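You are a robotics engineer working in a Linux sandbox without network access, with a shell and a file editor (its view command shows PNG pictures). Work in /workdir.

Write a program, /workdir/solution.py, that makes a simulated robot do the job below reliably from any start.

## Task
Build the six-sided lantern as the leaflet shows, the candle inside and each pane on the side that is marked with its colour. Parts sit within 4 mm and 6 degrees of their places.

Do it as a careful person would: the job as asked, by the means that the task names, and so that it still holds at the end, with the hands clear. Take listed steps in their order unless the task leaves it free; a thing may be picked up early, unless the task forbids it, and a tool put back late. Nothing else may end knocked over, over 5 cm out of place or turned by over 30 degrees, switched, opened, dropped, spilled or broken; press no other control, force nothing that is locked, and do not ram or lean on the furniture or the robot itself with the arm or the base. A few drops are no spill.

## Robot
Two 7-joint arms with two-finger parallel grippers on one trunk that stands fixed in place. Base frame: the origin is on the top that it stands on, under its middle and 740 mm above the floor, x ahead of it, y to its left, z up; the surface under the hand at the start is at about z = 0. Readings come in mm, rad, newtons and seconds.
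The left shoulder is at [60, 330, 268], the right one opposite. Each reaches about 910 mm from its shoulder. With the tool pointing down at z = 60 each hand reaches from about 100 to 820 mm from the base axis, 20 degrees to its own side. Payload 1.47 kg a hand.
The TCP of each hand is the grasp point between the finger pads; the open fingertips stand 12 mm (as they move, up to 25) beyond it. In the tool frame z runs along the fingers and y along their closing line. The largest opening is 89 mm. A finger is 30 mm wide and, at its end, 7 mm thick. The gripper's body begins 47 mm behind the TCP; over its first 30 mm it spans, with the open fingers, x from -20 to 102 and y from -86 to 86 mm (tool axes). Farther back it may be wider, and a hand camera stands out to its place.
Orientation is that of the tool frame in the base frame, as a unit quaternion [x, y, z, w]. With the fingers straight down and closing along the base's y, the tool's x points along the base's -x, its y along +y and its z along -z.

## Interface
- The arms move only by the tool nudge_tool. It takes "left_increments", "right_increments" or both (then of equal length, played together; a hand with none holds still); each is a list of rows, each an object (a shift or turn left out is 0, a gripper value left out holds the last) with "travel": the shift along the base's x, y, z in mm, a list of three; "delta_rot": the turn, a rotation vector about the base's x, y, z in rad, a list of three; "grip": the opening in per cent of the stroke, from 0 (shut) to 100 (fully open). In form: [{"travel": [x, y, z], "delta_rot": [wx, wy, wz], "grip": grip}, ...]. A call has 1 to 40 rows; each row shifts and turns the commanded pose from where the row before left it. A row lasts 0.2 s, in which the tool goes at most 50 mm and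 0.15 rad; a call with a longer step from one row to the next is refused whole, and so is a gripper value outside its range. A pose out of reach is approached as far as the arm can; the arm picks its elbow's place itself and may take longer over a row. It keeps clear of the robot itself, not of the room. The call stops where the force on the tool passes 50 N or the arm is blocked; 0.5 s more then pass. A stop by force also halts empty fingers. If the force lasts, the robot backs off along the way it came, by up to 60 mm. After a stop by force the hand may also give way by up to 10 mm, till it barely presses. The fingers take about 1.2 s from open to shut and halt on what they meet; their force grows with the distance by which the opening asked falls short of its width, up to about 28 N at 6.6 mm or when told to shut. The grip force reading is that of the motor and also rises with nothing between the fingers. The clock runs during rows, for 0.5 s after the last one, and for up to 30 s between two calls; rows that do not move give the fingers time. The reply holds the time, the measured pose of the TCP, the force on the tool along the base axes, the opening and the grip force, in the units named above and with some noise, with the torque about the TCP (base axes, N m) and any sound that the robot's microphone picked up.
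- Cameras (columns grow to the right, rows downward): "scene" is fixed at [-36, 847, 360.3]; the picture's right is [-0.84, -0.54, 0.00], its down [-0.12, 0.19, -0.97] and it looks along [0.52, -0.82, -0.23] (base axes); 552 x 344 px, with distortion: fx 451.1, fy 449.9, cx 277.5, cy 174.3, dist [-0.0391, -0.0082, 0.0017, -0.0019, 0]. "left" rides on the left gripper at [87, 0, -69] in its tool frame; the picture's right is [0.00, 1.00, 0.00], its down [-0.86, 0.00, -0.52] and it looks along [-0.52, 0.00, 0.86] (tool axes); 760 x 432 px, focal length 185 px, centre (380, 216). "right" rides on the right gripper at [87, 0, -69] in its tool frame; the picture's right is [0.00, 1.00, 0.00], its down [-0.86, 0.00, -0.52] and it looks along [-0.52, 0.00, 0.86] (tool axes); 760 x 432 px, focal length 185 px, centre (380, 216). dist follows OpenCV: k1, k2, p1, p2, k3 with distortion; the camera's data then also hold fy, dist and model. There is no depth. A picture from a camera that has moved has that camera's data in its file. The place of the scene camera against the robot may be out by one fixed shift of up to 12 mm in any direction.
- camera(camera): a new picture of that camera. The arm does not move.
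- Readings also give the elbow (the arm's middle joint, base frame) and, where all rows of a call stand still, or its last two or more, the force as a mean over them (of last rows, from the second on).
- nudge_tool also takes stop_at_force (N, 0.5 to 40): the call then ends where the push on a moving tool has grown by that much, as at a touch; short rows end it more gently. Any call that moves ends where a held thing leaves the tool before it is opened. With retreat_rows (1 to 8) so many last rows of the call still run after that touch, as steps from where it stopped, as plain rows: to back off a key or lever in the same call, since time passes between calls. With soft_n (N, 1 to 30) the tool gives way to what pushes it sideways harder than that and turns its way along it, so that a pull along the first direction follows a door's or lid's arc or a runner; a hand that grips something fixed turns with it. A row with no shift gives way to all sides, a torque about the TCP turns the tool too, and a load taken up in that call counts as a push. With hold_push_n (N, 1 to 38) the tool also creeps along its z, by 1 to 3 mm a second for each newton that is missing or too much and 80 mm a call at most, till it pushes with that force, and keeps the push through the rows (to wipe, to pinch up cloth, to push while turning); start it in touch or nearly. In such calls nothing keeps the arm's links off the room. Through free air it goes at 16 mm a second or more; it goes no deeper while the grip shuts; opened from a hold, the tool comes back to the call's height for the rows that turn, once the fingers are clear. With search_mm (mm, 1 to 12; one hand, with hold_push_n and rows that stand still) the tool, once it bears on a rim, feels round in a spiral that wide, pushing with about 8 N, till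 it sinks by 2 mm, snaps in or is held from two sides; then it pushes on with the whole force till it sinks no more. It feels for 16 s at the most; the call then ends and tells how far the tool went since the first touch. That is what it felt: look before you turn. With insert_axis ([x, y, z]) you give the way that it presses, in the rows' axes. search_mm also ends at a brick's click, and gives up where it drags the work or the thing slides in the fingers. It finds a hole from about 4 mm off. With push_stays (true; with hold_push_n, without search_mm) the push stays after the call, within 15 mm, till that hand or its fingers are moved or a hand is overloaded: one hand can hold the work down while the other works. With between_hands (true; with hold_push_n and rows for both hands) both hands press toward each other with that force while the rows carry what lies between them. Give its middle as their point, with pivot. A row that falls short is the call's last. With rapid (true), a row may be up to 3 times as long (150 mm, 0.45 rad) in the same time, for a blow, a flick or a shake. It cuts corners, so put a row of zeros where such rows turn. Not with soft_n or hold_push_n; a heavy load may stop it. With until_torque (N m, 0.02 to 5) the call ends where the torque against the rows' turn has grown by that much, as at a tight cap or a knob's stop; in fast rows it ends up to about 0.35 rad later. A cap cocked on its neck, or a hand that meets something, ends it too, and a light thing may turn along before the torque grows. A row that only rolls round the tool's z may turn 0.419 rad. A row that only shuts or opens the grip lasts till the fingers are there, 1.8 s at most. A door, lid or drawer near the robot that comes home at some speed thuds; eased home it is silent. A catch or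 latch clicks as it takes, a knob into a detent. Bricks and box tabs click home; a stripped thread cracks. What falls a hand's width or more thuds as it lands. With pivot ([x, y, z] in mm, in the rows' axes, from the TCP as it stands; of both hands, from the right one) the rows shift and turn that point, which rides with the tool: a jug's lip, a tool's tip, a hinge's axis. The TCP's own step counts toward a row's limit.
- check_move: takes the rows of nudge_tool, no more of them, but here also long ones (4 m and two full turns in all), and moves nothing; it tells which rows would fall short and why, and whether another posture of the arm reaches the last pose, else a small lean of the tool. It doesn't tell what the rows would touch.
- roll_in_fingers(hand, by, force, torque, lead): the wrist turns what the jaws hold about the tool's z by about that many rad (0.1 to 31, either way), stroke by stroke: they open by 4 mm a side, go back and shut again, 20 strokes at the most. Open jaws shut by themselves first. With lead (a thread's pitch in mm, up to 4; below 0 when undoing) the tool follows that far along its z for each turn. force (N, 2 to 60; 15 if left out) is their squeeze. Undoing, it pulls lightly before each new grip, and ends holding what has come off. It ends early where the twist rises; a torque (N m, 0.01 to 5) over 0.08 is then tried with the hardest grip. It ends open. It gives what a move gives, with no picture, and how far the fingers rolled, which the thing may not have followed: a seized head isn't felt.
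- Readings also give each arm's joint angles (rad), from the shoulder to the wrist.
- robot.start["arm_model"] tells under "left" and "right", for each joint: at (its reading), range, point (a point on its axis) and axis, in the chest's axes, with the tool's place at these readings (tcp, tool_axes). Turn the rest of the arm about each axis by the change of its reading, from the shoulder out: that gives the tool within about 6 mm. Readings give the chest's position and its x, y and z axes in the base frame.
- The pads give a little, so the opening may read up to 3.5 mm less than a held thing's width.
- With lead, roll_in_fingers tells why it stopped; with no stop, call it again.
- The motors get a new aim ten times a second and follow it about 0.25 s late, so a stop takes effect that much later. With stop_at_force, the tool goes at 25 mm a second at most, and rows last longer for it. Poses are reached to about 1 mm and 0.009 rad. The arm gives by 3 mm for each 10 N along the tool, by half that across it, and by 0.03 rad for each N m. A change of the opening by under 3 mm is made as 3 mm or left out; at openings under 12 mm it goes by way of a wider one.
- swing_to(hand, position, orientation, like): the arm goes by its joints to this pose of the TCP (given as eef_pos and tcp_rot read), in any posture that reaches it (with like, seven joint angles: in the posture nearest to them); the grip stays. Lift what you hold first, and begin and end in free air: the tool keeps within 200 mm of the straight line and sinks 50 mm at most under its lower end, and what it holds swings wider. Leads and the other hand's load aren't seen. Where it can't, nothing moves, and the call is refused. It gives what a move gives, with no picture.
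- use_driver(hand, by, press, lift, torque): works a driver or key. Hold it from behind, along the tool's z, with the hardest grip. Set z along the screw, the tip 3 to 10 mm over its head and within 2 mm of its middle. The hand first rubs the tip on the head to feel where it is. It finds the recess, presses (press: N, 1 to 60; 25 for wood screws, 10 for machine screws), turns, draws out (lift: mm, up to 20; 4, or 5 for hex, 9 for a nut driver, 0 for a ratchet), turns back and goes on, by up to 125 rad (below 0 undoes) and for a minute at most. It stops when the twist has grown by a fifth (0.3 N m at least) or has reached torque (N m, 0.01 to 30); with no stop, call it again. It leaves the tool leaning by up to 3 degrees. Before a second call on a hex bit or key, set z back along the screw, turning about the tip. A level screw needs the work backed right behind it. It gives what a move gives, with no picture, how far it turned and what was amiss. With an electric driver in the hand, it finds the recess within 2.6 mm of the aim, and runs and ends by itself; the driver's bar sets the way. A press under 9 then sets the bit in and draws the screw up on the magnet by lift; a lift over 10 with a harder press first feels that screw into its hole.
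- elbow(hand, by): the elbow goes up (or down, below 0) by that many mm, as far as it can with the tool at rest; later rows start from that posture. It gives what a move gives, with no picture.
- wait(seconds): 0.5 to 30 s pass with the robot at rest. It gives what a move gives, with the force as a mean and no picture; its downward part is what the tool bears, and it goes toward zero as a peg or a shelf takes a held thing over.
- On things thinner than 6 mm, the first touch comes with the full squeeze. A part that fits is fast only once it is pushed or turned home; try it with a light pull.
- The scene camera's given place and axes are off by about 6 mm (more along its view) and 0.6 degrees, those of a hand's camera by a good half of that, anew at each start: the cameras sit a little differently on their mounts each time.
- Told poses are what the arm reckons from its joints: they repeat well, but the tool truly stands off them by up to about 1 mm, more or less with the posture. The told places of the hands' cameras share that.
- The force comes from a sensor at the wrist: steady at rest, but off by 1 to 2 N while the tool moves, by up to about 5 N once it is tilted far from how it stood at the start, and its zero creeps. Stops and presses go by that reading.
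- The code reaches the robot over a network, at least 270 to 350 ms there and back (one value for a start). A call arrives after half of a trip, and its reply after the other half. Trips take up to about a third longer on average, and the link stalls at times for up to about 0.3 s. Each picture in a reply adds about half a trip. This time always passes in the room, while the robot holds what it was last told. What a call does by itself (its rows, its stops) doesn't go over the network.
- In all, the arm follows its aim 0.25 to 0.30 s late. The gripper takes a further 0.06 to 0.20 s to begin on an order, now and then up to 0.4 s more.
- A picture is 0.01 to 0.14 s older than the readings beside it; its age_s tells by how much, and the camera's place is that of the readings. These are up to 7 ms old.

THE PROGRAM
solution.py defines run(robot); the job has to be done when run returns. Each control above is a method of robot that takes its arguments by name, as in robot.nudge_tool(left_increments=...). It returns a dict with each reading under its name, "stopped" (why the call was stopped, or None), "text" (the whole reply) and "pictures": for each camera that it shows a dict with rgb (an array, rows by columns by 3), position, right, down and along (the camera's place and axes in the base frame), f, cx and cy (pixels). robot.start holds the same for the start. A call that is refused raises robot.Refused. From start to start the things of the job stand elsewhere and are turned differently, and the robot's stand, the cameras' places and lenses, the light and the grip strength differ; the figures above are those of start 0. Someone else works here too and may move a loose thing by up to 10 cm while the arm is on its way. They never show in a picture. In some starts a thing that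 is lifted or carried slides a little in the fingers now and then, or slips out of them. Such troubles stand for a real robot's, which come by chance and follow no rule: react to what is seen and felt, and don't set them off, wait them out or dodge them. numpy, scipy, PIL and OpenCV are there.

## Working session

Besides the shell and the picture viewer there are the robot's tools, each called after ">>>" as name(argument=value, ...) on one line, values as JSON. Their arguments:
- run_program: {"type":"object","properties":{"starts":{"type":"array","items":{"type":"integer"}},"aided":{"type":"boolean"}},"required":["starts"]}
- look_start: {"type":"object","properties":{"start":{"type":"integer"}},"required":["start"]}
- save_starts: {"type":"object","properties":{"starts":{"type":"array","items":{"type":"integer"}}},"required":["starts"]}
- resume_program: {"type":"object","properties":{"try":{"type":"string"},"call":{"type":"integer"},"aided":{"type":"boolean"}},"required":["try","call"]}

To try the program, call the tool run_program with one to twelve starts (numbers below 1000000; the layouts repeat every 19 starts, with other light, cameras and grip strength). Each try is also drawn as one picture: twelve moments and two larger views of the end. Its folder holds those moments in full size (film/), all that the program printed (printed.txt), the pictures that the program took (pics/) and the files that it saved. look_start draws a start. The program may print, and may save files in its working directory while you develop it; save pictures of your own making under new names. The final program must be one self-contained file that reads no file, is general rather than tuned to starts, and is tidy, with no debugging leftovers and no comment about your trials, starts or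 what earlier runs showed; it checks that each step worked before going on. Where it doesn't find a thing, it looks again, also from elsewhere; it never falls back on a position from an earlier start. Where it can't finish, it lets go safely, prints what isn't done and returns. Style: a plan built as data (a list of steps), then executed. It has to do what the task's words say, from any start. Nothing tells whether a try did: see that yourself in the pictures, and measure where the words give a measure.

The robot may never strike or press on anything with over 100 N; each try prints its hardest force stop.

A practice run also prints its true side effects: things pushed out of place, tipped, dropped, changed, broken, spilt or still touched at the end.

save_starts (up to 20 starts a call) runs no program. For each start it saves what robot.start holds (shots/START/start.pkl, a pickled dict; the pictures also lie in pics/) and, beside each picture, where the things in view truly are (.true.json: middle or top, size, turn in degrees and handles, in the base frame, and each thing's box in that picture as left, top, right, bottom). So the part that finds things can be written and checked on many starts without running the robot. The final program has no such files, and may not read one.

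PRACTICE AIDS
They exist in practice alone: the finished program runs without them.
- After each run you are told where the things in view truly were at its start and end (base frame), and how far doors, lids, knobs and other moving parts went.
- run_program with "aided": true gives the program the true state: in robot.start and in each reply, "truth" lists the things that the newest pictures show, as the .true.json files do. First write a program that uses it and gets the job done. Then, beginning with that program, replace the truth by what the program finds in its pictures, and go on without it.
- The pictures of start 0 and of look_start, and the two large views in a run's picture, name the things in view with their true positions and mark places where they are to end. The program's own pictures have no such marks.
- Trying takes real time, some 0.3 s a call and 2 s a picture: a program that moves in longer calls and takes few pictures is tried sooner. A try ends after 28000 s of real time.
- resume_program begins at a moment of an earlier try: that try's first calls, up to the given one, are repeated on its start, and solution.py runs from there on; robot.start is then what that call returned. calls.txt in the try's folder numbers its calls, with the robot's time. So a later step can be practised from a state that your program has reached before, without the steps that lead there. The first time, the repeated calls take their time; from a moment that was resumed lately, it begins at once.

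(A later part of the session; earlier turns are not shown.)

```bash
cd /workdir; sed -n 1,420p src/g_job.py
```

```text
# ---------------------------------------------------------------- the job

# The leaflet's steps: which part goes in, its possible places on the plinth, and how far it sinks in there.
Step = namedtuple("Step", "kind colour seats depth")
PLAN = [Step("candle", None, [place(z=RECESS_FLOOR)], DECK - RECESS_FLOOR),
        *[Step("post", None, SOCKETS, TENON)] * 6,
        *[Step("pane", colour, SIDES, POST_TOP - DECK) for colour in 2 * COLOURS],
        Step("roof", None, [place(z=POST_TOP - ROOF_SKIRT)], ROOF_SKIRT)]
MOVES = 30                  # the most that are spent on one step

# Where the hands go to look over the table: x, y, z and heading. The further rounds serve if something is missing.
LOOK_OUTS = [[(460, -260, 330, 190), (450, 180, 330, 180), (420, 450, 330, 200), (450, -50, 330, 180)],
             [(300, -200, 300, 150), (330, 300, 300, 240), (480, 330, 300, 120), (330, 60, 300, 200)],
             [(450, -150, 300, 260), (450, 80, 300, 100), (300, 450, 300, 150), (280, -50, 300, 230)]]
PASSING_LOOKS = [(50, 110), (110, 0), (0, 0)]                                # the wrist's turn and the way aside
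CALIBRATION_LOOKS = [(100, 280), (100, 170), (0, 170), (-100, 170)]         # the wrist's turn and the height


class Builder:
    def __init__(self, robot):
        readings = dict(robot.start)
        self.hands = Hand(robot, "left", readings), Hand(robot, "right", readings)
        self.table = Table()

    def other(self, hand):
        return self.hands[hand is self.hands[0]]

    def make_room(self, hand, path):
        """Takes the other hand out of the way of this one's path, unless it is holding a part out."""
        other = self.other(hand)
        aside = np.clip(260 + max(other.side * at[1, 3] for at in path), 0, 460)
        if other.side * other.at[1, 3] < aside - 15 and not other.part:
            other.swing([other.aside(max(aside, 330))])

    def bring(self, hand, path, joints=None):
        """Swings an empty hand to the beginning of a path."""
        self.make_room(hand, path)
        hand.swing(path, joints)

    def look_over(self, look_outs):
        """Views from these places, each with the hand that took it."""
        views = []
        for x, y, z, heading in look_outs:
            hand = self.hands[y < 0]
            self.bring(hand, [tool_at([x, y, z], heading)])
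            views.append((hand, hand.look()))
        return views

    def look_round(self, spot):
        """Views of a spot from three sides, as far as the nearer hand gets there."""
        spot = place(spot[0, 3], np.clip(spot[1, 3], *self.table.span))
        hand, views = min(self.hands, key=lambda hand: abs(hand.polar(spot)[0] - 380)), []
        for wrist in (100, 0, -100):
            try:
                self.bring(hand, [hand.looking_at(spot, wrist, TRAVEL_HEIGHT)])
                views.append(hand.look())
            except Trouble:
                continue
        return views

    def survey(self):
        """Finds the kit, calibrates both cameras on the plinth, and reads the colours."""
        table, seen, calibrated = self.table, [], False
        for look_outs in LOOK_OUTS:
            seen += self.look_over(look_outs)
            if not calibrated:
                found = table.search([view for _, view in seen], table.plinth, calibrated=False)
                if not found:
                    continue
                table.plinth.at, calibrated = at_height(found.at, 0), True
                seen += [(hand, view) for hand in self.hands[::-1] for view in self.calibrate(hand)]
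                for hand, view in seen:
                    view.mount = hand.mount
            views = [view for _, view in seen]
            for thing in table.things:
                if thing.at is None:
                    found = table.search(views, thing)
                    thing.at = found and found.at
            if all(thing.at is not None for thing in table.things) and table.read_colours(views):
                for view in views:
                    table.read_grooves(view)
                return
        missing = [thing.name for thing in table.things if thing.at is None]
        raise Trouble(f"not found: {', '.join(missing)}" if missing else "the colours cannot be told apart")

    def calibrate(self, hand):
        """Works out how the hand's camera sits on its mount from views round the plinth, and returns these."""
        plinth = self.table.plinth
        for _ in range(3):
            self.bring(hand, [hand.looking_at(plinth.at, *look) for look in CALIBRATION_LOOKS])
            sightings = []
            for look in CALIBRATION_LOOKS:
                hand.follow(hand.arc(hand.at, hand.looking_at(plinth.at, *look)))
                view = hand.look()
                found = self.table.search([view], plinth, near=True, calibrated=False)
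                if found:
                    plinth.at = at_height(found.at, 0)
                    sightings.append((view, found.at))
            found = len(sightings) > 2 and fit_mount(sightings, plinth.body)
            if found and found.share > 0.7:
                hand.mount, plinth.at = sightings[0][0].mount, found.at
                return [view for view, _ in sightings]
        raise Trouble(f"the {hand.name} camera gives no clear view of the plinth")

    def watch(self, hand, thing, wary=True):
        """Takes a look that brings the held part's place and the thing's up to date, and tells whether all is well.

        If either has moved much, the hand leaves its place to find out how.
        """
        view = hand.look()
        if hand.part and hand.has_slid(view, self.table.shape()) and wary:
            self.inspect(hand)
            return False
        load = Shape().add(hand.part.kind.shape, hand.held) if hand.part else Shape()
        if thing and not self.table.track(view, thing, load):
            self.find_again(hand, thing)
            return False
        if not hand.part:
            self.table.read_grooves(view)
        return True

    def find_again(self, hand, thing):
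        """Looks for a thing that is no longer where it was, from above and from both sides."""
        hand.rise()
        above, views = hand.at, []
        for aside in (0, 110, -110):
            try:
                hand.travel(place(y=hand.side * aside) @ above)
            except Trouble:
                continue
            views.append(hand.look())
            found = self.table.search(views, thing, near=True)
            if found:
                thing.at = found.at
                return
        raise Trouble(f"the {thing.name} is out of sight")

    def inspect(self, hand):
        """Shows the held part to the other hand's camera, which sees from the side how it sits between the pads."""
        other, part = self.other(hand), hand.part
        spot = MEETING + [0, hand.side * 55, 60]
        hand.travel(place(*spot, 180 - heading_of(hand.at)) @ frame(hand.at[:3, :3], np.zeros(3)))
        path = [other.aside()] + other.arc(other.aside(), other.level(130))
        other.swing(path)
        other.follow(path)
        views = [hand.look(), other.look()]
        other.withdraw()
        if not hand.holds():
            raise Trouble("it slipped out of the fingers")
        held = fit_from_two_sides(views, part, hand.known)
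        if held is not None:
            hand.hold(held, fit_in_hand(views[0], part, held, self.table.shape()))

    def approach(self, options):
        """Brings a hand to the beginning of the first of these ways that is open, and returns that way."""
        for way in islice(options, 20):
            with suppress(Trouble):
                self.bring(way.hand, way.path, way.joints)
                if way.hand.can_follow(way.path):
                    return way
        raise NoWay("no hand gets at it")

    def close_in(self, way):
        """Goes to the part and closes on it, unless a closer look calls for another way; tells whether it did."""
        hand, part, grip, planned = way.hand, way.part, way.grip, way.part.at
        for back in (max(200 - (planned @ grip.tool)[2, 3], 75) if lean_of(planned) < 15 else 75, 50):
            hand.glide(backed_off(part, grip, back), grip.opening)
            if part.thing is not self.table.ground:
                if not self.watch(hand, part.thing):
                    return False
            elif not self.table.track_stray(hand.look(), part):
                raise Trouble("it is not where it was seen")
            if abs(untwist(inverse(planned) @ part.at)).max() > 15:
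                hand.rise()
                return False
        hand.settle(backed_off(part, grip, 45), within=1.0)
        if not hand.close_on(backed_off(part, grip, 0), part.at[:3, :3] @ grip.out, grip):
            raise Trouble("the fingers did not get hold of it")
        return True

    def take(self, way):
        """Picks the part up, out of the other hand if that has it; tells whether it did."""
        hand, part, grip = way.hand, way.part, way.grip
        try:
            if not self.close_in(way):
                return False
        except Trouble:
            part.missed_at.append(backed_off(part, grip, 0))
            raise
        miss, out = (inverse(hand.at) @ backed_off(part, grip, 0))[:3, 3], part.at[:3, :3] @ grip.out
        hand.part, part.in_doubt, part.searches = part, True, 0
        hand.hold(place(miss[0], 0, miss[2]) @ inverse(grip.tool))
        part.move_to(None)
        if self.other(hand).part:
            self.other(hand).let_go()
            self.other(hand).withdraw()
        stopped = hand.shift(25 * out, 5)
        if stopped:
            raise Trouble(stopped)
        hand.rise(step=15)
        return True

    def pass_over(self, giver, seats):
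        """Holds a part upright that was picked up lying, and takes it by its top with the other hand.

        Returns the way on: to one of the seats if that is easy, or else back to the part's holder.
        """
        taker, part, table = self.other(giver), giver.part, self.table
        self.make_room(giver, [giver.level(0)])
        giver.travel(giver.level(130))
        giver.glide(giver.level(0))
        spot, views = (giver.at @ giver.held), [giver.look()]
        looks = [place(y=taker.side * aside) @ taker.looking_at(spot, wrist, MEETING[2] + 190) for wrist, aside in PASSING_LOOKS]
        self.bring(taker, looks)
        for look in looks:
            taker.follow(taker.arc(taker.at, look))
            views.append(taker.look())
        held = fit_from_two_sides(views, part, giver.held) if giver.holds() else None
        if held is None:
            raise Trouble("it is not seen in the fingers")
        giver.hold(held)
        at, table.ground.body = views[0].tool @ held, views[0].gripper
        with suppress(NoWay):
            table.note_stray(part, views, end_for_end(at, PANE_HEIGHT) if part.colour and at[2, 2] < 0 else at)
            for _ in range(3):
                options = chain(ways(table, part, seats, self.hands, 700), ways(table, part, [part.home], self.hands))
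                way = self.approach(way for way in options if way.seat)
                if self.take(way):
                    table.ground.body = Shape()
                    return way
        raise Trouble("the other hand cannot take it")

    def offer(self, hand, seat, along, across, turn):
        """One try to push the held part into its seat, a little off the place that is seen; tells if it went in."""
        hides_seat = hand.part.kind.name == "roof"

        def goal():
            at = seat.thing.at @ seat.local @ place(yaw=turn) @ inverse(hand.held)
            return frame(np.eye(3), place(yaw=heading_of(at))[:3, :2] @ [along, across]) @ at

        def stand_point():
            radius, azimuth = hand.polar(goal())
            about_shoulder = place(*hand.shoulder, yaw=hand.side * np.degrees(120 * hides_seat / radius))
            return at_height(about_shoulder @ inverse(place(*hand.shoulder)) @ goal(), TRAVEL_HEIGHT)

        for wary in (True, True, False, False):
            hand.travel(stand_point())
            if not self.watch(hand, seat.thing, wary):
                continue
            hand.travel(at_height(goal(), TRAVEL_HEIGHT))
            if not hand.lower(raised(goal(), seat.depth + 10), 25):
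                self.inspect(hand)
            elif self.watch(hand, None if hides_seat else seat.thing, wary):
                break
        else:
            raise Trouble("it cannot be lined up with its place")
        hand.settle(raised(goal(), seat.depth + 10))
        near_enough = np.clip(seat.depth / 3, 4, 7)
        short = hand.push_home(goal(), seat.depth)
        if short is not None and near_enough < short < seat.depth - 5:
            short = hand.push_home(goal(), seat.depth)
        if not hand.holds():
            raise Trouble("it slipped out of the fingers")
        if short is not None and short < near_enough:
            return True
        hand.shift([0, 0, max(10, goal()[2, 3] + seat.depth + 10 - hand.at[2, 3])], 4)
        return False

    def put(self, hand, seat):
        """Puts the held part into a seat and lets go of it."""
        part = hand.part
        for count, offset in enumerate(2 * part.kind.tries[:1] + part.kind.tries):
            if count % 5 == 2:
                self.inspect(hand)
            if self.offer(hand, seat, *offset):
                hand.let_go()
                part.move_to(seat.thing, seat.local)
                hand.shift([0, 0, 60], 10)
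                return
        raise Trouble("it does not go into its place")

    def confirm(self, hand, part):
        """Looks at a part that has been let go of, from up to three sides, till it is seen to sit in its place."""
        spot, heading, inward = hand.at[:3, 3], heading_of(hand.at), -np.sign(hand.wrist(hand.at))
        for turn in (60, 100, 140):
            hand.travel(tool_at(spot, heading + inward * turn))
            view = hand.look()
            if self.table.track(view, part.thing, Shape()) and self.table.sits([view], part):
                part.fitted = True
                return
        raise Trouble("it is not seen to sit in its place")

    def lay_down(self, hand):
        """Sets the held part down on the table where it has most room."""
        for goal in islice(clear_places(self.table, hand, self.hands), 0, 100, 10):
            with suppress(Trouble):
                self.make_room(hand, [goal])
                hand.travel(raised(goal, 50))
                hand.part.laid_at.append(goal)
                break
        if hand.holds():
            hand.feel_down(hand.at[2, 3], 4, 4)
        hand.let_go()

    def free_hands(self):
        """Leaves both hands empty, upright and above the kit. A held part goes back to its holder if it can."""
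        self.table.ground.body = Shape()
        for hand in sorted(self.hands, key=lambda hand: hand.part is not None):
            if hand.part:
                hand.part.move_to(None)
            if hand.part and hand.holds() and not hand.grasp.across:
                with suppress(Trouble):
                    self.make_room(hand, [hand.part.home.thing.at])
                    self.put(hand, hand.part.home)
            if hand.part and hand.holds():
                self.lay_down(hand)
            elif hand.part:
                hand.let_go()
            hand.withdraw()
            hand.rise(step=15)

    def look_for(self, part, seats):
        """Finds out where a part is after a mishap: back in its holder, in one of its seats, or astray."""
        self.free_hands()
        spot = part.left_at = part.middle if part.thing else part.left_at
        seats = [part.home] + [seat for seat in seats if gap(spot, seat.thing.at @ seat.local) < 40]
        views = self.look_round(spot)
        if not (views and self.table.find_seated(views, part, seats)):
            for look_outs, least_worth in zip(LOOK_OUTS, (1.0, 0.9, 0.8)):
                views += [view for _, view in self.look_over(look_outs)]
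                if self.table.find_seated(views, part, seats) or self.table.find_stray(views, part, seats, least_worth):
                    break
        part.in_doubt, part.searches = False, part.searches + 1

    def fetch(self, part, seats):
        """Takes a part to one of the seats, or at least out of a tight spot."""
        way = self.approach(ways(self.table, part, seats, self.hands))
        if self.take(way):
            way = self.pass_over(way.hand, seats) if way.grip.purpose == "pass" else way
            if way.seat:
                self.put(way.hand, way.seat)
            if part.thing is self.table.plinth:
                self.confirm(way.hand, part)

    def shove(self, part):
        """Shoves a stray part gently with shut fingers to where it has more room."""
        way = self.approach(shoves(self.table, part, self.hands))
        hand, start, end = way.hand, way.path[1], way.path[-2]
        part.in_doubt, part.searches = True, 0
        part.missed_at.append(start)
        hand.glide(at_height(start, 170), opening=0)
        hand.settle(at_height(start, 165), within=1.0)
        if hand.feel_down(hand.at[2, 3] - start[2, 3] + 3, 4, 4):
            hand.shift([0, 0, 1], 1)
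        along = end[:3, 3] - start[:3, 3]
        hand.feel(along, 4, 4)
        hand.shift(-6 * unit(along), 3)

    def moves(self, part, step, turn):
        """Yields what may be done next with a part, each with its rank.

        The steps take their turns, but a part gone astray comes first. If it is hemmed in on its holder, the others
        there do. It is shoved if there is no grip for it, or if grips keep failing.
        """
        seats, astray = self.table.free_seats(step), part.thing is self.table.ground
        if part.in_doubt or part.searches < 3 and (astray or not part.thing):
            yield (-1 if part.in_doubt else 4,), part, partial(self.look_for, part, seats)
        if part.thing:
            nearness = min(hand.polar(part.at)[0] for hand in self.hands)
            yield (0 if astray else 2, turn, part.failures, nearness), part, partial(self.fetch, part, seats)
        if astray and part.kind.lying_grips:
            hemmed_in, often_missed = gap(part.middle, part.home.thing.at) < 80, len(part.missed_at) % 3 == 2
            yield (3 if hemmed_in else -0.5 if often_missed else 1,), part, partial(self.shove, part)

    def make_move(self, moves):
        """Makes the best of the moves for which there is a way, and returns the part that it concerned."""
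        for _, part, act in sorted(moves, key=lambda move: move[0]):
            try:
                act()
            except NoWay:
                continue
            except Trouble as trouble:
                print(f"{name_of(part.colour, part.kind.name)}: {trouble}")
                part.in_doubt = True
            return part
        raise Trouble("no hand gets at the next part")

    def advance(self, steps):
        """Works at these steps till one is done, and returns it."""
        step_of = {part: step for step in steps[::-1] for part in self.table.spare(step.kind, step.colour)}
        for _ in range(MOVES):
            part = self.make_move(move for part, step in step_of.items() for move in self.moves(part, step, steps.index(step)))
            if part.fitted:
                return step_of[part]
            part.failures += 1
        raise Trouble(f"no {steps[0].kind} can be got into its place")

    def stand_clear(self):
        """Lets go of what is still held, and takes both hands up and aside."""
        for act in (self.free_hands, *(partial(hand.swing, [hand.aside()]) for hand in self.hands)):
            try:
                act()
            except (Trouble, self.hands[0].robot.Refused) as trouble:
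                print(trouble)


def name_of(colour, kind):
    return f"{colour} {kind}" if colour else kind


def run(robot):
    builder, to_do = Builder(robot), list(PLAN)
    try:
        builder.survey()
        while to_do:
            to_do.remove(builder.advance([step for step in to_do if step.kind == to_do[0].kind]))
    except (Trouble, robot.Refused) as trouble:
        print(f"Stopped: {trouble}.")
```

```bash
cd /workdir; sed -n 420,430p src/g_job.py; cat src/f_world.py
```

```text
        print(f"Stopped: {trouble}.")
    builder.stand_clear()
    left = ", ".join(name_of(step.colour, step.kind) for step in to_do)
    print(f"Not done: {left}." if to_do else "The lantern is built.")


# ---------------------------------------------------------------- what stands on the table

@dataclass
class Kind:
    name: str
    shape: Shape            # as it is seen from close by
    standing: Shape         # as it is seen on a plinth or holder
    rough: Shape            # as it is seen when it may lie anyhow
    tone: str
    rolls: bool
    period: int             # the turn after which it is the same again
    grip: float             # the TCP's height above its foot
    width: float            # what the jaws close on
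    opening: float          # the jaws' gap on the way in
    turns: dict             # the headings that the hand may have against it, each with its cost
    tries: list             # the shifts along and across the hand, and the turns, with which it is offered to its seat
    lying_grips: range      # how far from its foot it may be picked up when it lies
    low_grip: float         # up to where such a grip leaves room for the other hand


ANY_TURN = dict.fromkeys(range(0, 360, 15), 0)
GROOVE_IN_SIGHT = {60: 0, 90: 0, 30: 10, -60: 0, -90: 0, -30: 10}
POST_TURNS = {**GROOVE_IN_SIGHT, **dict.fromkeys((0, 120, 150, 180, -150, -120), 60)}


def both_ways(*offsets):
    return [(0, 0, 0)] + [tuple(sign * value for value in offset) for offset in offsets for sign in (1, -1)]


SHIFTS = both_ways((1.2, 0, 0), (0, 1.2, 0), (2.5, 0, 0), (0, 2.5, 0), (4, 0, 0))
TWISTS = both_ways((0, 0, 4), (2.5, 0, 0), (0, 0, 8), (2.5, 0, 4), (2.5, 0, -4), (0, 0, 12), (0, 2, 0), (5, 0, 0))
KINDS = {kind.name: kind for kind in (
    Kind("candle", CANDLE, CANDLE, CANDLE, "pale", rolls=True, period=45, grip=42, width=38, opening=62,
         turns=ANY_TURN, tries=SHIFTS, lying_grips=range(0, 45, 11), low_grip=0),
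    Kind("post", POST, standing_post_shape(), round_post_shape(), "brass", rolls=True, period=360, grip=107, width=18,
         opening=36, turns=POST_TURNS, tries=TWISTS, lying_grips=range(11, 122, 11), low_grip=55),
    Kind("pane", PANE, loose_pane_shape(), PANE, "glass", rolls=False, period=180, grip=90, width=4, opening=22,
         turns={0: 0, 180: 0}, tries=SHIFTS, lying_grips=range(10, 99, 11), low_grip=43),
    Kind("roof", ROOF, ROOF, ROOF, "brass", rolls=False, period=60, grip=95, width=20.4, opening=45,
         turns=ANY_TURN, tries=SHIFTS, lying_grips=range(0), low_grip=0))}

# A place for a part on a thing, and how far the part sinks into it.
Seat = namedtuple("Seat", "thing local depth")


class Part:
    """A part of the kit. It lies at its local place on a thing, or is on its way."""

    def __init__(self, kind, home):
        self.kind, self.home = KINDS[kind], home
        self.colour, self.thing, self.local = None, None, None
        self.fitted, self.in_doubt, self.failures, self.evidence = False, False, 0, 0.0
        self.left_at, self.missed_at = None, []         # where a hand last had it, and where grips on it failed
        self.laid_at = []                               # where it has been set down on the table
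        self.searches = 0                               # how often it has been looked for since it was last touched
        self.views = []                                 # those that show it, if it has gone astray
        self.move_to(home.thing, home.local)

    def move_to(self, thing, local=None):
        if self.thing:
            self.thing.parts.remove(self)
        self.thing, self.local = thing, local
        if thing:
            thing.parts.append(self)

    @property
    def at(self):
        return self.thing.at @ self.local

    @property
    def middle(self):
        return self.at @ place(*self.kind.rough.filling.mean(0))

    @property
    def tone(self):
        return self.colour or self.kind.tone


class Thing:
    """What stands on the table as one: a plinth or holder with the parts in it, or a part by itself."""

    def __init__(self, name, body, period):
        self.name, self.body, self.period = name, body, period
        self.at, self.parts = None, []
        self.freedom = np.array([1, 1, 0, 0, 0, period > 0], float)
        self.least_share = 0.6 if period else 0.45

    def shape(self, without=None):
        shape = Shape().add(self.body, np.eye(4))
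        for part in self.parts:
            if part is not without:
                shape.add(part.kind.standing, part.local)
        return shape


class Table:
    def __init__(self):
        self.plinth = Thing("plinth", plinth_shape(), 60)
        self.ground = Thing("table", Shape(), 0)            # bears the parts that have gone astray
        self.ground.at = np.eye(4)
        self.things, self.parts, self.marks = [self.plinth], [], None
        for thing, kind, slots, depth in ((Thing("roof", Shape(), 60), "roof", [np.eye(4)], 0),
                                          (Thing("post holder", POST_HOLDER, 180), "post", POST_SLOTS, TENON),
                                          (Thing("pane holder", PANE_HOLDER, 180), "pane", PANE_SLOTS, 16),
                                          (Thing("candle", Shape(), 0), "candle", [np.eye(4)], 0)):
            self.things.append(thing)
            self.parts += [Part(kind, Seat(thing, slot, depth)) for slot in slots]

    def shape(self, without=None):
        """All that has been found, in the base frame, but for one thing or part."""
        shape = Shape()
        for thing in self.things + [self.ground]:
            if thing.at is not None and thing is not without:
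                shape.add(thing.shape(without), thing.at)
        return shape

    @property
    def span(self):
        """From where to where along y the kit stands; beyond that the table may end, or there may be a wall."""
        middles = [thing.at[1, 3] for thing in self.things]
        return min(middles) - 100, max(middles) + 80

    def overhang(self, points):
        return abs(points[:, 1] - points[:, 1].clip(*self.span)).max()

    def spare(self, kind, colour=None):
        """The parts of that kind and colour which are not yet in the lantern."""
        return [part for part in self.parts if not part.fitted and part.kind.name == kind and colour in (None, part.colour)]

    def free_seats(self, step):
        """The step's seats that are still empty; of the sides, the one with its mark next to the last part."""
        fitted = [part for part in self.plinth.parts if part.fitted]
        places = [at for k, at in enumerate(step.seats) if not step.colour or self.marks[k] == step.colour]
        places = [at for at in places if all(part.kind.name != step.kind or gap(part.local, at) > 5 for part in fitted)]
        if step.colour:
            places = [min(places, key=lambda at: gap(at, fitted[-1].local))]
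        return [Seat(self.plinth, at, step.depth) for at in places]

    def search(self, views, thing, near=False, calibrated=True):
        """The best fit of a thing to the views, anywhere or near its last place; None if none is good.

        Before the cameras are calibrated it is fitted to one view only, in which it may seem to float or be sunk.
        """
        shape, others = thing.shape(), self.shape(without=thing)
        area, yaws = WORK_AREA, np.arange(0, max(thing.period, 5), 5)
        if near:
            area = thing.at[:2, 3] + np.array([[-140], [140]])
            yaws = yaw_of(thing.at) + (np.arange(-45, 46, 5) if thing.period else yaws)
        found = []
        for at in likely_places(views, shape, area, yaws):
            best = best_views(views, shape, at, others, 2 if calibrated else 1)
            at = snap(best, shape, [at], others, 8 * thing.freedom)
            if calibrated:
                one = fit(best, shape, at, others, 20 * thing.freedom)
            else:
                one = fit(best, shape, at, others, ON_TABLE + [0, 0, 10, 0, 0, 0], reaches=(4, 2.5, 1.5, 1, 1))
            if one.share > thing.least_share + 0.05 and one.count >= 30:
                found.append((one.share + colour_match(best, shape, one.at, others), one))
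        return max(found, key=lambda pair: pair[0])[1] if found else None

    def track(self, view, thing, load):
        """Brings a thing's place up to date from one view, and tells whether it was seen."""
        shape, others = thing.shape(), self.shape(without=thing).add(load, view.tool)
        found = fit([view], shape, snap([view], shape, [thing.at], others, 7 * thing.freedom, toll=2), others,
                    4 * thing.freedom)
        if found.share > thing.least_share and found.count >= 15:
            thing.at = found.at
        return thing.at is found.at or not shape.solids

    def locate(self, views, part, guesses):
        """The best fit of a single part to the views, near one of these places; the earlier ones are likelier."""
        shape, others = part.kind.shape, self.shape(without=part)
        freedom = np.array([1, 1, 3, 2, 2, 2 * (part.kind.name != "candle")])
        fits = [fit(views, shape, snap(views, shape, [at], others, [0, 0, 2, 0, 0, 0]), others, freedom) for at in guesses]
        return fits[np.argmax([found.share - 0.02 * k for k, found in enumerate(fits)])]

    def sits(self, views, part):
        """Whether the views show the part down in its seat."""
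        found = self.locate(views, part, [raised(part.at, z) for z in range(0, 17, 4)])
        miss = untwist(inverse(part.at) @ found.at)
        colour = colour_votes(views, [part.tone], apply(part.at, part.kind.rough.filling), self.shape(without=part))[0]
        return found.share > 0.65 and colour > 0.25 and np.linalg.norm(miss[:3]) < 3.5 and np.linalg.norm(miss[3:]) < 5

    def find_seated(self, views, part, seats):
        """Tells whether the views show a part in one of these seats, and notes that."""
        for seat in seats:
            part.move_to(seat.thing, seat.local)
            found, before = self.search(views, seat.thing, near=seat.depth > 0), seat.thing.at
            seat.thing.at = found.at if found else before
            if self.sits(best_views(views, part.kind.shape, part.at, self.shape(without=part), 3), part):
                part.fitted = seat.thing is self.plinth
                return True
            seat.thing.at = seat.thing.at if seat.depth else before
        part.move_to(None)
        return False

    def find_stray(self, views, part, seats, least_worth):
        """Tells whether the views show a part anywhere and anyhow, perhaps askew in a seat, and notes that."""
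        kind, others = part.kind, self.shape(without=part)
        known = [other for other in self.parts if other.thing and other is not part]
        maps = [unexplained(view, part, known) for view in views]
        spots = [apply(seat.thing.at @ seat.local, kind.rough.corners.mean(0)) for seat in seats]
        trials = [fill_blob(views, maps, kind.rough, *start) for start in product([*spots, *blobs(views, maps, part.left_at)], (2, 150))]
        most, found = max(votes for _, votes in trials), []
        for at, votes in trials:
            if votes > 0:
                best = best_views(views, kind.rough, at, others)
                found.append((fit_loose(best, kind, at, others), best, 0.2 * votes / most))

        def worth(one):
            return worth_of(*one[:2], part, others) + one[2]

        found = [(best_nearby(*one[:2], part, others), *one[1:]) for one in sorted(found, key=worth)[-2:]]
        best = max(found, key=worth, default=None)
        if best and worth(best) > least_worth and best[0].share > 0.6:
            self.note_stray(part, best[1], best[0].at)
        return part.thing is self.ground

    def note_stray(self, part, views, at):
        part.views, points, others = views, part.kind.rough.filling, self.shape(without=part)
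        at = levelled(views, part.kind.rough, at, others)
        if part.kind.name == "post" and lean_of(at) < 60:
            at = turned_by_grooves(views, at, others)
        lifted = [raised(at, by) for by in np.arange(0, 6, 0.5)]
        sunk = [-min(others.clearance(apply(at, points)).min(), apply(at, points)[:, 2].min(), 0) for at in lifted]
        part.move_to(self.ground, lifted[np.argmin(sunk + 0.1 * np.arange(len(sunk)))])

    def track_stray(self, view, part):
        """Brings a stray part's place up to date with one more view, and tells whether that shows it."""
        views, others = part.views[-5:] + [view], self.shape(without=part)
        at = fit_loose(views, part.kind, part.at, others, reaches=(2.5, 1.5, 1, 1)).at
        self.note_stray(part, views, at)
        return fit([view], part.kind.rough, at, others, np.ones(6), reaches=(1.5, 1)).share > 0.4

    def read_grooves(self, view):
        """A post stands in its slot either way round; the notches in its top tell which."""
        for post in self.parts:
            if post.kind.name == "post" and post.thing is post.home.thing:
                if view.shows(apply(post.at, np.vstack(NOTCHES)), Shape(), self.shape(without=post)).all():
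                    post.evidence += notch_contrast(view, post.at)
                if post.evidence < 0:
                    post.local, post.evidence = post.local @ place(yaw=180), -post.evidence
                    post.home = post.home._replace(local=post.home.local @ place(yaw=180))

    def read_colours(self, views):
        """Reads the colours of the plinth's marks and of the panes, and tells whether they are all clear."""
        panes = self.spare("pane")
        marks = [apply(self.plinth.at @ place(yaw=60 * k + 30), MARK) for k in range(6)]
        self.marks = two_of_each(np.array([colour_votes(views, MARK_TONES, points, self.shape(without=self.plinth))
                                           for points in marks]))
        colours = two_of_each(np.array([colour_votes(views, COLOURS, apply(pane.at, PANE_FACE), self.shape(without=pane))
                                        for pane in panes]))
        if not (self.marks and colours):
            return False
        for k, (pane, colour) in enumerate(zip(panes, colours)):
            pane.colour = colour
            self.plinth.body.patch(MARK_TONES[COLOURS.index(self.marks[k])], apply(place(yaw=60 * k + 30), MARK))
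        return True


# ---------------------------------------------------------------- choosing a grip

# In the part's frame: the tool's place and the direction from which it comes. A grip serves to "seat" the part, to
# "pass" it to the other hand, or only to "move" it to where there is more room.
Grip = namedtuple("Grip", "tool out across purpose width opening cost")
Way = namedtuple("Way", "hand part grip seat joints path")
CAMERA_HOUSING = block(np.linspace(62, 106, 5), np.linspace(-24, 24, 5), np.linspace(-150, -56, 9))
TILTS = {0: 0, -10: 25, -20: 60, -30: 110, -36: 170, 10: 40, 20: 80}
WRIST_RANGE = 140.0
OTHER_SHOULDER_ROOM = 235.0
LEAFLET_FOOT = 480.0        # the leaflet stands at least this far ahead
BASE_REACH = 105.0          # and at least this far behind the middle of the plinth or a holder


def grips_from_above(part):
    kind, up = part.kind, np.array([0, 0, 1])
    for (turn, turn_cost), (tilt, tilt_cost) in product(kind.turns.items(), TILTS.items()):
        tool = tool_at([0, 0, kind.grip], turn) @ nodded(tilt)
        yield Grip(tool, up, False, "seat", kind.width, kind.opening, turn_cost + tilt_cost)
        for shift in (0, 7, -7, 14, -14, 21, -21) if kind.name == "pane" and part.thing.name == "table" else ():
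            yield Grip(place(shift, 0, 16) @ tool, up, False, "move", kind.width, 14, 400 + 3 * abs(shift) + tilt_cost)


def grips_from_across(part):
    """Grips on a part that lies, with the fingertips no deeper than what it lies on."""
    kind, length = part.kind, part.kind.rough.corners[:, 2].max()
    for reverse, from_foot, tilt, play in product((False, True), kind.lying_grips, (0, 20, 40, -20), (18, 9)):
        end, height = (end_for_end(np.eye(4), length), length - from_foot) if reverse else (np.eye(4), from_foot)
        passes = tilt == 0 and height <= kind.low_grip and (kind.name == "pane" or not reverse)
        cost = 300 + kind.low_grip - height if passes else 600 + abs(from_foot - np.mean(kind.lying_grips))
        cost += 2 * abs(tilt) + 8 * (18 - play)
        (x, y, _), up = (part.at @ end)[2, :3], part.at[2, :3]
        for turn in np.degrees(np.arctan2(y, x)) + np.arange(-30, 31, 15) if kind.rolls else range(0, 360, 90):
            depth, width, _ = np.ptp(apply(place(yaw=-turn), kind.rough.corners), axis=0)
            tips = [depth / 2 - min(depth, 35) + 16 * abs(np.sin(np.radians(tilt))), 0, height + 12 * np.sign(tilt)]
            tool = end @ place(yaw=turn) @ tool_at(tips, 0) @ nodded(90 + tilt) @ place(z=-finger_length(width))
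            out = unit(up - up @ tool[:3, 1] * tool[:3, 1])
            yield Grip(tool, out, True, "pass" if passes else "move", width, width + play, cost)


@cache
def whole_hand(opening):
    return gripper_shape(opening).solid(CAMERA_HOUSING)


def room_for(hand_shape, tool, obstacles):
    """How near the hand at that place comes to these points; below 0 where they are inside it."""
    points = apply(inverse(tool), obstacles)
    points = points[(points[:, 2] < 45) & (np.linalg.norm(points, axis=1) < 220)]
    return hand_shape.clearance(points).min(initial=99)


def crowding(hand_shape, tool, obstacles):
    """The cost of coming nearer to the obstacles than is comfortable."""
    room = room_for(hand_shape, tool, obstacles)
    return 40 * max(0.0, 8 - room) + 120 * max(0.0, -1 - room)


def kit_points(table, part):
    """Points on all the kit but this part."""
    shape = table.shape(without=part)
    others = [other for other in table.parts if other.thing and other is not part]
    return np.vstack([shape.edges[::2, 0], shape.corners] + [apply(other.at, other.kind.rough.filling) for other in others])


def robot_points(hands):
    """Points on the robot's columns."""
    columns = [(*hand.shoulder, 70) for hand in hands] + [(0, 0, 45)]
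    return np.vstack([ring(radius, z) + [x, y, 0] for x, y, radius in columns for z in range(10, 340, 25)])


def leaflet_points(table, at, reach):
    """Points on the leaflet if it stood as near as it can behind something of that reach at this place."""
    x, y = at[:2, 3]
    foot = max(x + reach, LEAFLET_FOOT, (table.plinth.at[0, 3] + BASE_REACH) * (abs(y - table.plinth.at[1, 3]) < 150))
    wall = block([foot], y + np.arange(-150, 151, 20), range(0, 260, 20))
    return wall + np.outer(wall[:, 2], [0.5, 0, 0])


def room_points(table, part, hands):
    """Points on the robot, on a hand that holds the part out, and on the leaflet behind the part and the plinth."""
    return np.vstack([robot_points(hands), *(apply(hand.at, CAMERA_HOUSING) for hand in hands if hand.part),
                      leaflet_points(table, part.at, 100 if part.kind.name == "roof" else 55),
                      leaflet_points(table, table.plinth.at, BASE_REACH)])


def is_blocked(hand_shape, tool, kit, solids):
    """Whether the hand at that place would be in the table or in the kit."""
    corners = apply(tool, hand_shape.corners)
    return min(corners[:, 2].min(), solids.clearance(corners).min(), room_for(hand_shape, tool, kit)) < -1.5


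def grips_by_cost(table, part, seats, hands):
    """All the ways to get the part from where it is to one of the seats, the most comfortable first."""
    astray, kit, solids = part.thing is table.ground, kit_points(table, part), table.shape(without=part)
    obstacles = np.vstack([kit, room_points(table, part, hands)])
    at_seat = np.vstack([kit[kit[:, 2] < POST_TOP + 20], robot_points(hands), leaflet_points(table, seats[0].thing.at, BASE_REACH)])
    turned = [seat._replace(local=seat.local @ place(yaw=yaw)) for seat in seats for yaw in range(0, 360, part.kind.period)]
    found = []
    for grip in [*grips_from_above(part), *(grips_from_across(part) if astray else ())]:
        start, opened, shut = part.at @ grip.tool, whole_hand(round(grip.opening) - 3), whole_hand(round(grip.width))
        if min(-start[2, 2], part.at[2, :3] @ grip.out) < 0.55:
            continue
        stages = [(opened, 2), (shut, 2), (opened, 20), (opened, 45)]
        if astray and any(is_blocked(shape, backed_off(part, grip, by), kit, solids) for shape, by in stages):
            continue
        start_cost = grip.cost + crowding(opened, start, obstacles) + lean_of(start) * (1 + 2 * astray)
        start_cost += 150 * sum(abs(untwist(inverse(start) @ at)).max() < 8 for at in part.missed_at)
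        for hand, other in (hands, hands[::-1]):
            if grip.purpose != "seat":
                seat, end = None, hand.level(0) if grip.purpose == "pass" else at_height(start, TRAVEL_HEIGHT)
                shoulder_room = max(hand.polar(seat.thing.at @ seat.local)[0] for seat in seats)
            else:
                seat = min(turned, key=lambda seat: abs(hand.wrist(seat.thing.at @ seat.local @ grip.tool)))
                end = seat.thing.at @ seat.local @ grip.tool
                shoulder_room = other.polar(end)[0]
            wrist = max(abs(hand.wrist(at)) for at in (start, end))
            awkward = wrist > WRIST_RANGE or min(shoulder_room, other.polar(start)[0]) < OTHER_SHOULDER_ROOM
            if not hand.part and (astray or not awkward):
                reach = max(hand.polar(start)[0] - other.polar(start)[0], 0) + 0.2 * hand.polar(end)[0]
                end_cost = max(crowding(shape, end, at_seat) for shape in (opened, shut))
                cost = start_cost + end_cost + 0.5 * wrist + reach + 400 * awkward
                found.append((cost, hand, grip, seat, end))
    return sorted(found, key=lambda way: way[0])


def backed_off(part, grip, by):
    """The tool's place that far from the grip, on the line along which it comes."""
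    return part.at @ place(*by * grip.out) @ grip.tool


def ways(table, part, seats, hands, highest_cost=2500):
    """Yields the grips that an arm can carry through, with a liking for those which keep its elbow tucked in."""
    options, given = grips_by_cost(table, part, seats, hands), set()
    trials = [(option[0] + toll, k, room) for k, option in enumerate(options) for room, toll in EXTRA_ROOMS.items()]
    for cost, k, extra_room in sorted(trials)[:500]:
        _, hand, grip, seat, end = options[k]
        near = backed_off(part, grip, 75)
        over = at_height(near, max(TRAVEL_HEIGHT, near[2, 3] + 30))
        path = [over] + straight(over, near, 60) + [backed_off(part, grip, 0), near, over]
        onward = hand.route(over, end, step=70, turn=25) if seat else []
        joints = hand.posture(path + onward, extra_room) if cost < highest_cost and k not in given else None
        if joints is not None:
            given.add(k)
            yield Way(hand, part, grip, seat, joints, path if any(one.part for one in hands) else path + onward)


def clear_places(table, hand, hands):
    """Yields places for the tool at which the part that it holds rests on the table, the roomiest first.

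    A lying part should not point at the shoulder, or the wrist could not turn far enough to stand it up.
    """
    x, _, z = hand.held[:3, 2]
    nod = nodded(wrap(np.degrees(np.arctan2(z, x)) + 90 * (not hand.grasp.across), 180))
    load, fingers = apply(hand.held, hand.part.kind.rough.filling[::4]), whole_hand(round(hand.grasp.opening)).corners
    obstacles, found = cKDTree(np.vstack([kit_points(table, hand.part), robot_points(hands)])[:, :2]), []
    for radius, azimuth, wrist in product(range(260, 560, 20), range(-40, 80, 5), range(-120, 121, 30)):
        outward = place(yaw=-hand.side * azimuth)[:2, 0]
        tool = tool_at(hand.shoulder + radius * outward, 180 + wrist - hand.side * azimuth, 0) @ nod
        part = apply(tool, load)
        points = np.vstack([part, apply(tool, fingers)])
        if 170 < points[:, 0].min() and points[:, 0].max() < LEAFLET_FOOT:
            room = min(obstacles.query(points[:, :2])[0].min(), 45)
            cost = 0.02 * gap(tool, hand.at) + 0.03 * abs(wrist) + 20 * ((tool @ hand.held)[:2, 2] @ outward < -0.2)
            cost += 15 * any(gap(tool, at) < 60 for at in hand.part.laid_at) + 0.4 * table.overhang(part)
            found.append((cost - room, raised(tool, -points[:, 2].min())))
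    for _, tool in sorted(found, key=lambda one: one[0]):
        if hand.posture(straight(at_height(tool, TRAVEL_HEIGHT), tool, 70)) is not None:
            yield tool


def level_room(points, obstacles):
    """How much room these points have on average, seen from above."""
    return np.minimum(cKDTree(obstacles[:, :2]).query(points[:, :2])[0], 45).mean()


def shoves(table, part, hands):
    """Yields ways to shove a part that cannot be gripped to where it has more room, the most promising first."""
    body, solids, kit = apply(part.at, part.kind.rough.filling), table.shape(without=part), kit_points(table, part)
    obstacles, middle = np.vstack([kit, room_points(table, part, hands)]), body.mean(0)
    finger, found = whole_hand(0), []
    least = min(solids.clearance(body).min(), 0) - 2
    stances = [raised(tool_at([0, 0, 0], turn) @ nodded(tilt) @ place(z=-finger_length(0)), 16 * abs(np.sin(np.radians(tilt))))
               for turn, tilt in product(range(0, 360, 90), (0, -25, 25, 45))]
    for bearing, length in product(range(0, 360, 15), (45, 75, 110)):
        along = place(yaw=bearing)[:3, 0]
        if any(solids.clearance(body + by * along).min() < least for by in range(15, length + 1, 15)):
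            continue
        gain = level_room(body + length * along, obstacles) - 0.05 * length - 0.2 * table.overhang(body + length * along)
        if middle[0] + length * along[0] < 130:
            continue
        for tip, aside in product({1, DECK + 3, max(1, middle[2] - 10)}, (0, -12, 12)):
            track = place(*middle[:2], tip, bearing) @ place(y=aside)
            ahead = apply(inverse(track), body)
            ahead = ahead[(abs(ahead[:, 1]) < 10) & (ahead[:, 2] > 1)]
            for stance in stances if len(ahead) else ():
                start = track @ place(ahead[:, 0].min() - 26) @ stance
                tried = sum(gap(start, at) < 20 for at in part.missed_at)
                cost = 0.1 * abs(aside) + 0.03 * abs(tip - middle[2]) + 0.15 * lean_of(start) + 30 * tried
                found.append((cost - gain, start, along, length))
    for _, start, along, length in sorted(found, key=lambda one: one[0]):
        line = [frame(start[:3, :3], start[:3, 3] + by * along) for by in np.linspace(0, length + 15, 6)]
        meets = min(room_for(finger, at, body) for at in line[1:4]) < -0.5 < room_for(finger, start, body) - 3
        if meets and not any(is_blocked(finger, at, obstacles, solids) for at in line + [raised(start, 40)]):
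            path = [at_height(line[0], TRAVEL_HEIGHT), *line, at_height(line[-1], TRAVEL_HEIGHT)]
            for hand in sorted(hands, key=lambda hand: abs(hand.polar(start)[0] - 380)):
                joints = hand.posture(path) if abs(hand.wrist(start)) < WRIST_RANGE else None
                if joints is not None:
                    yield Way(hand, part, None, None, joints, path)
```

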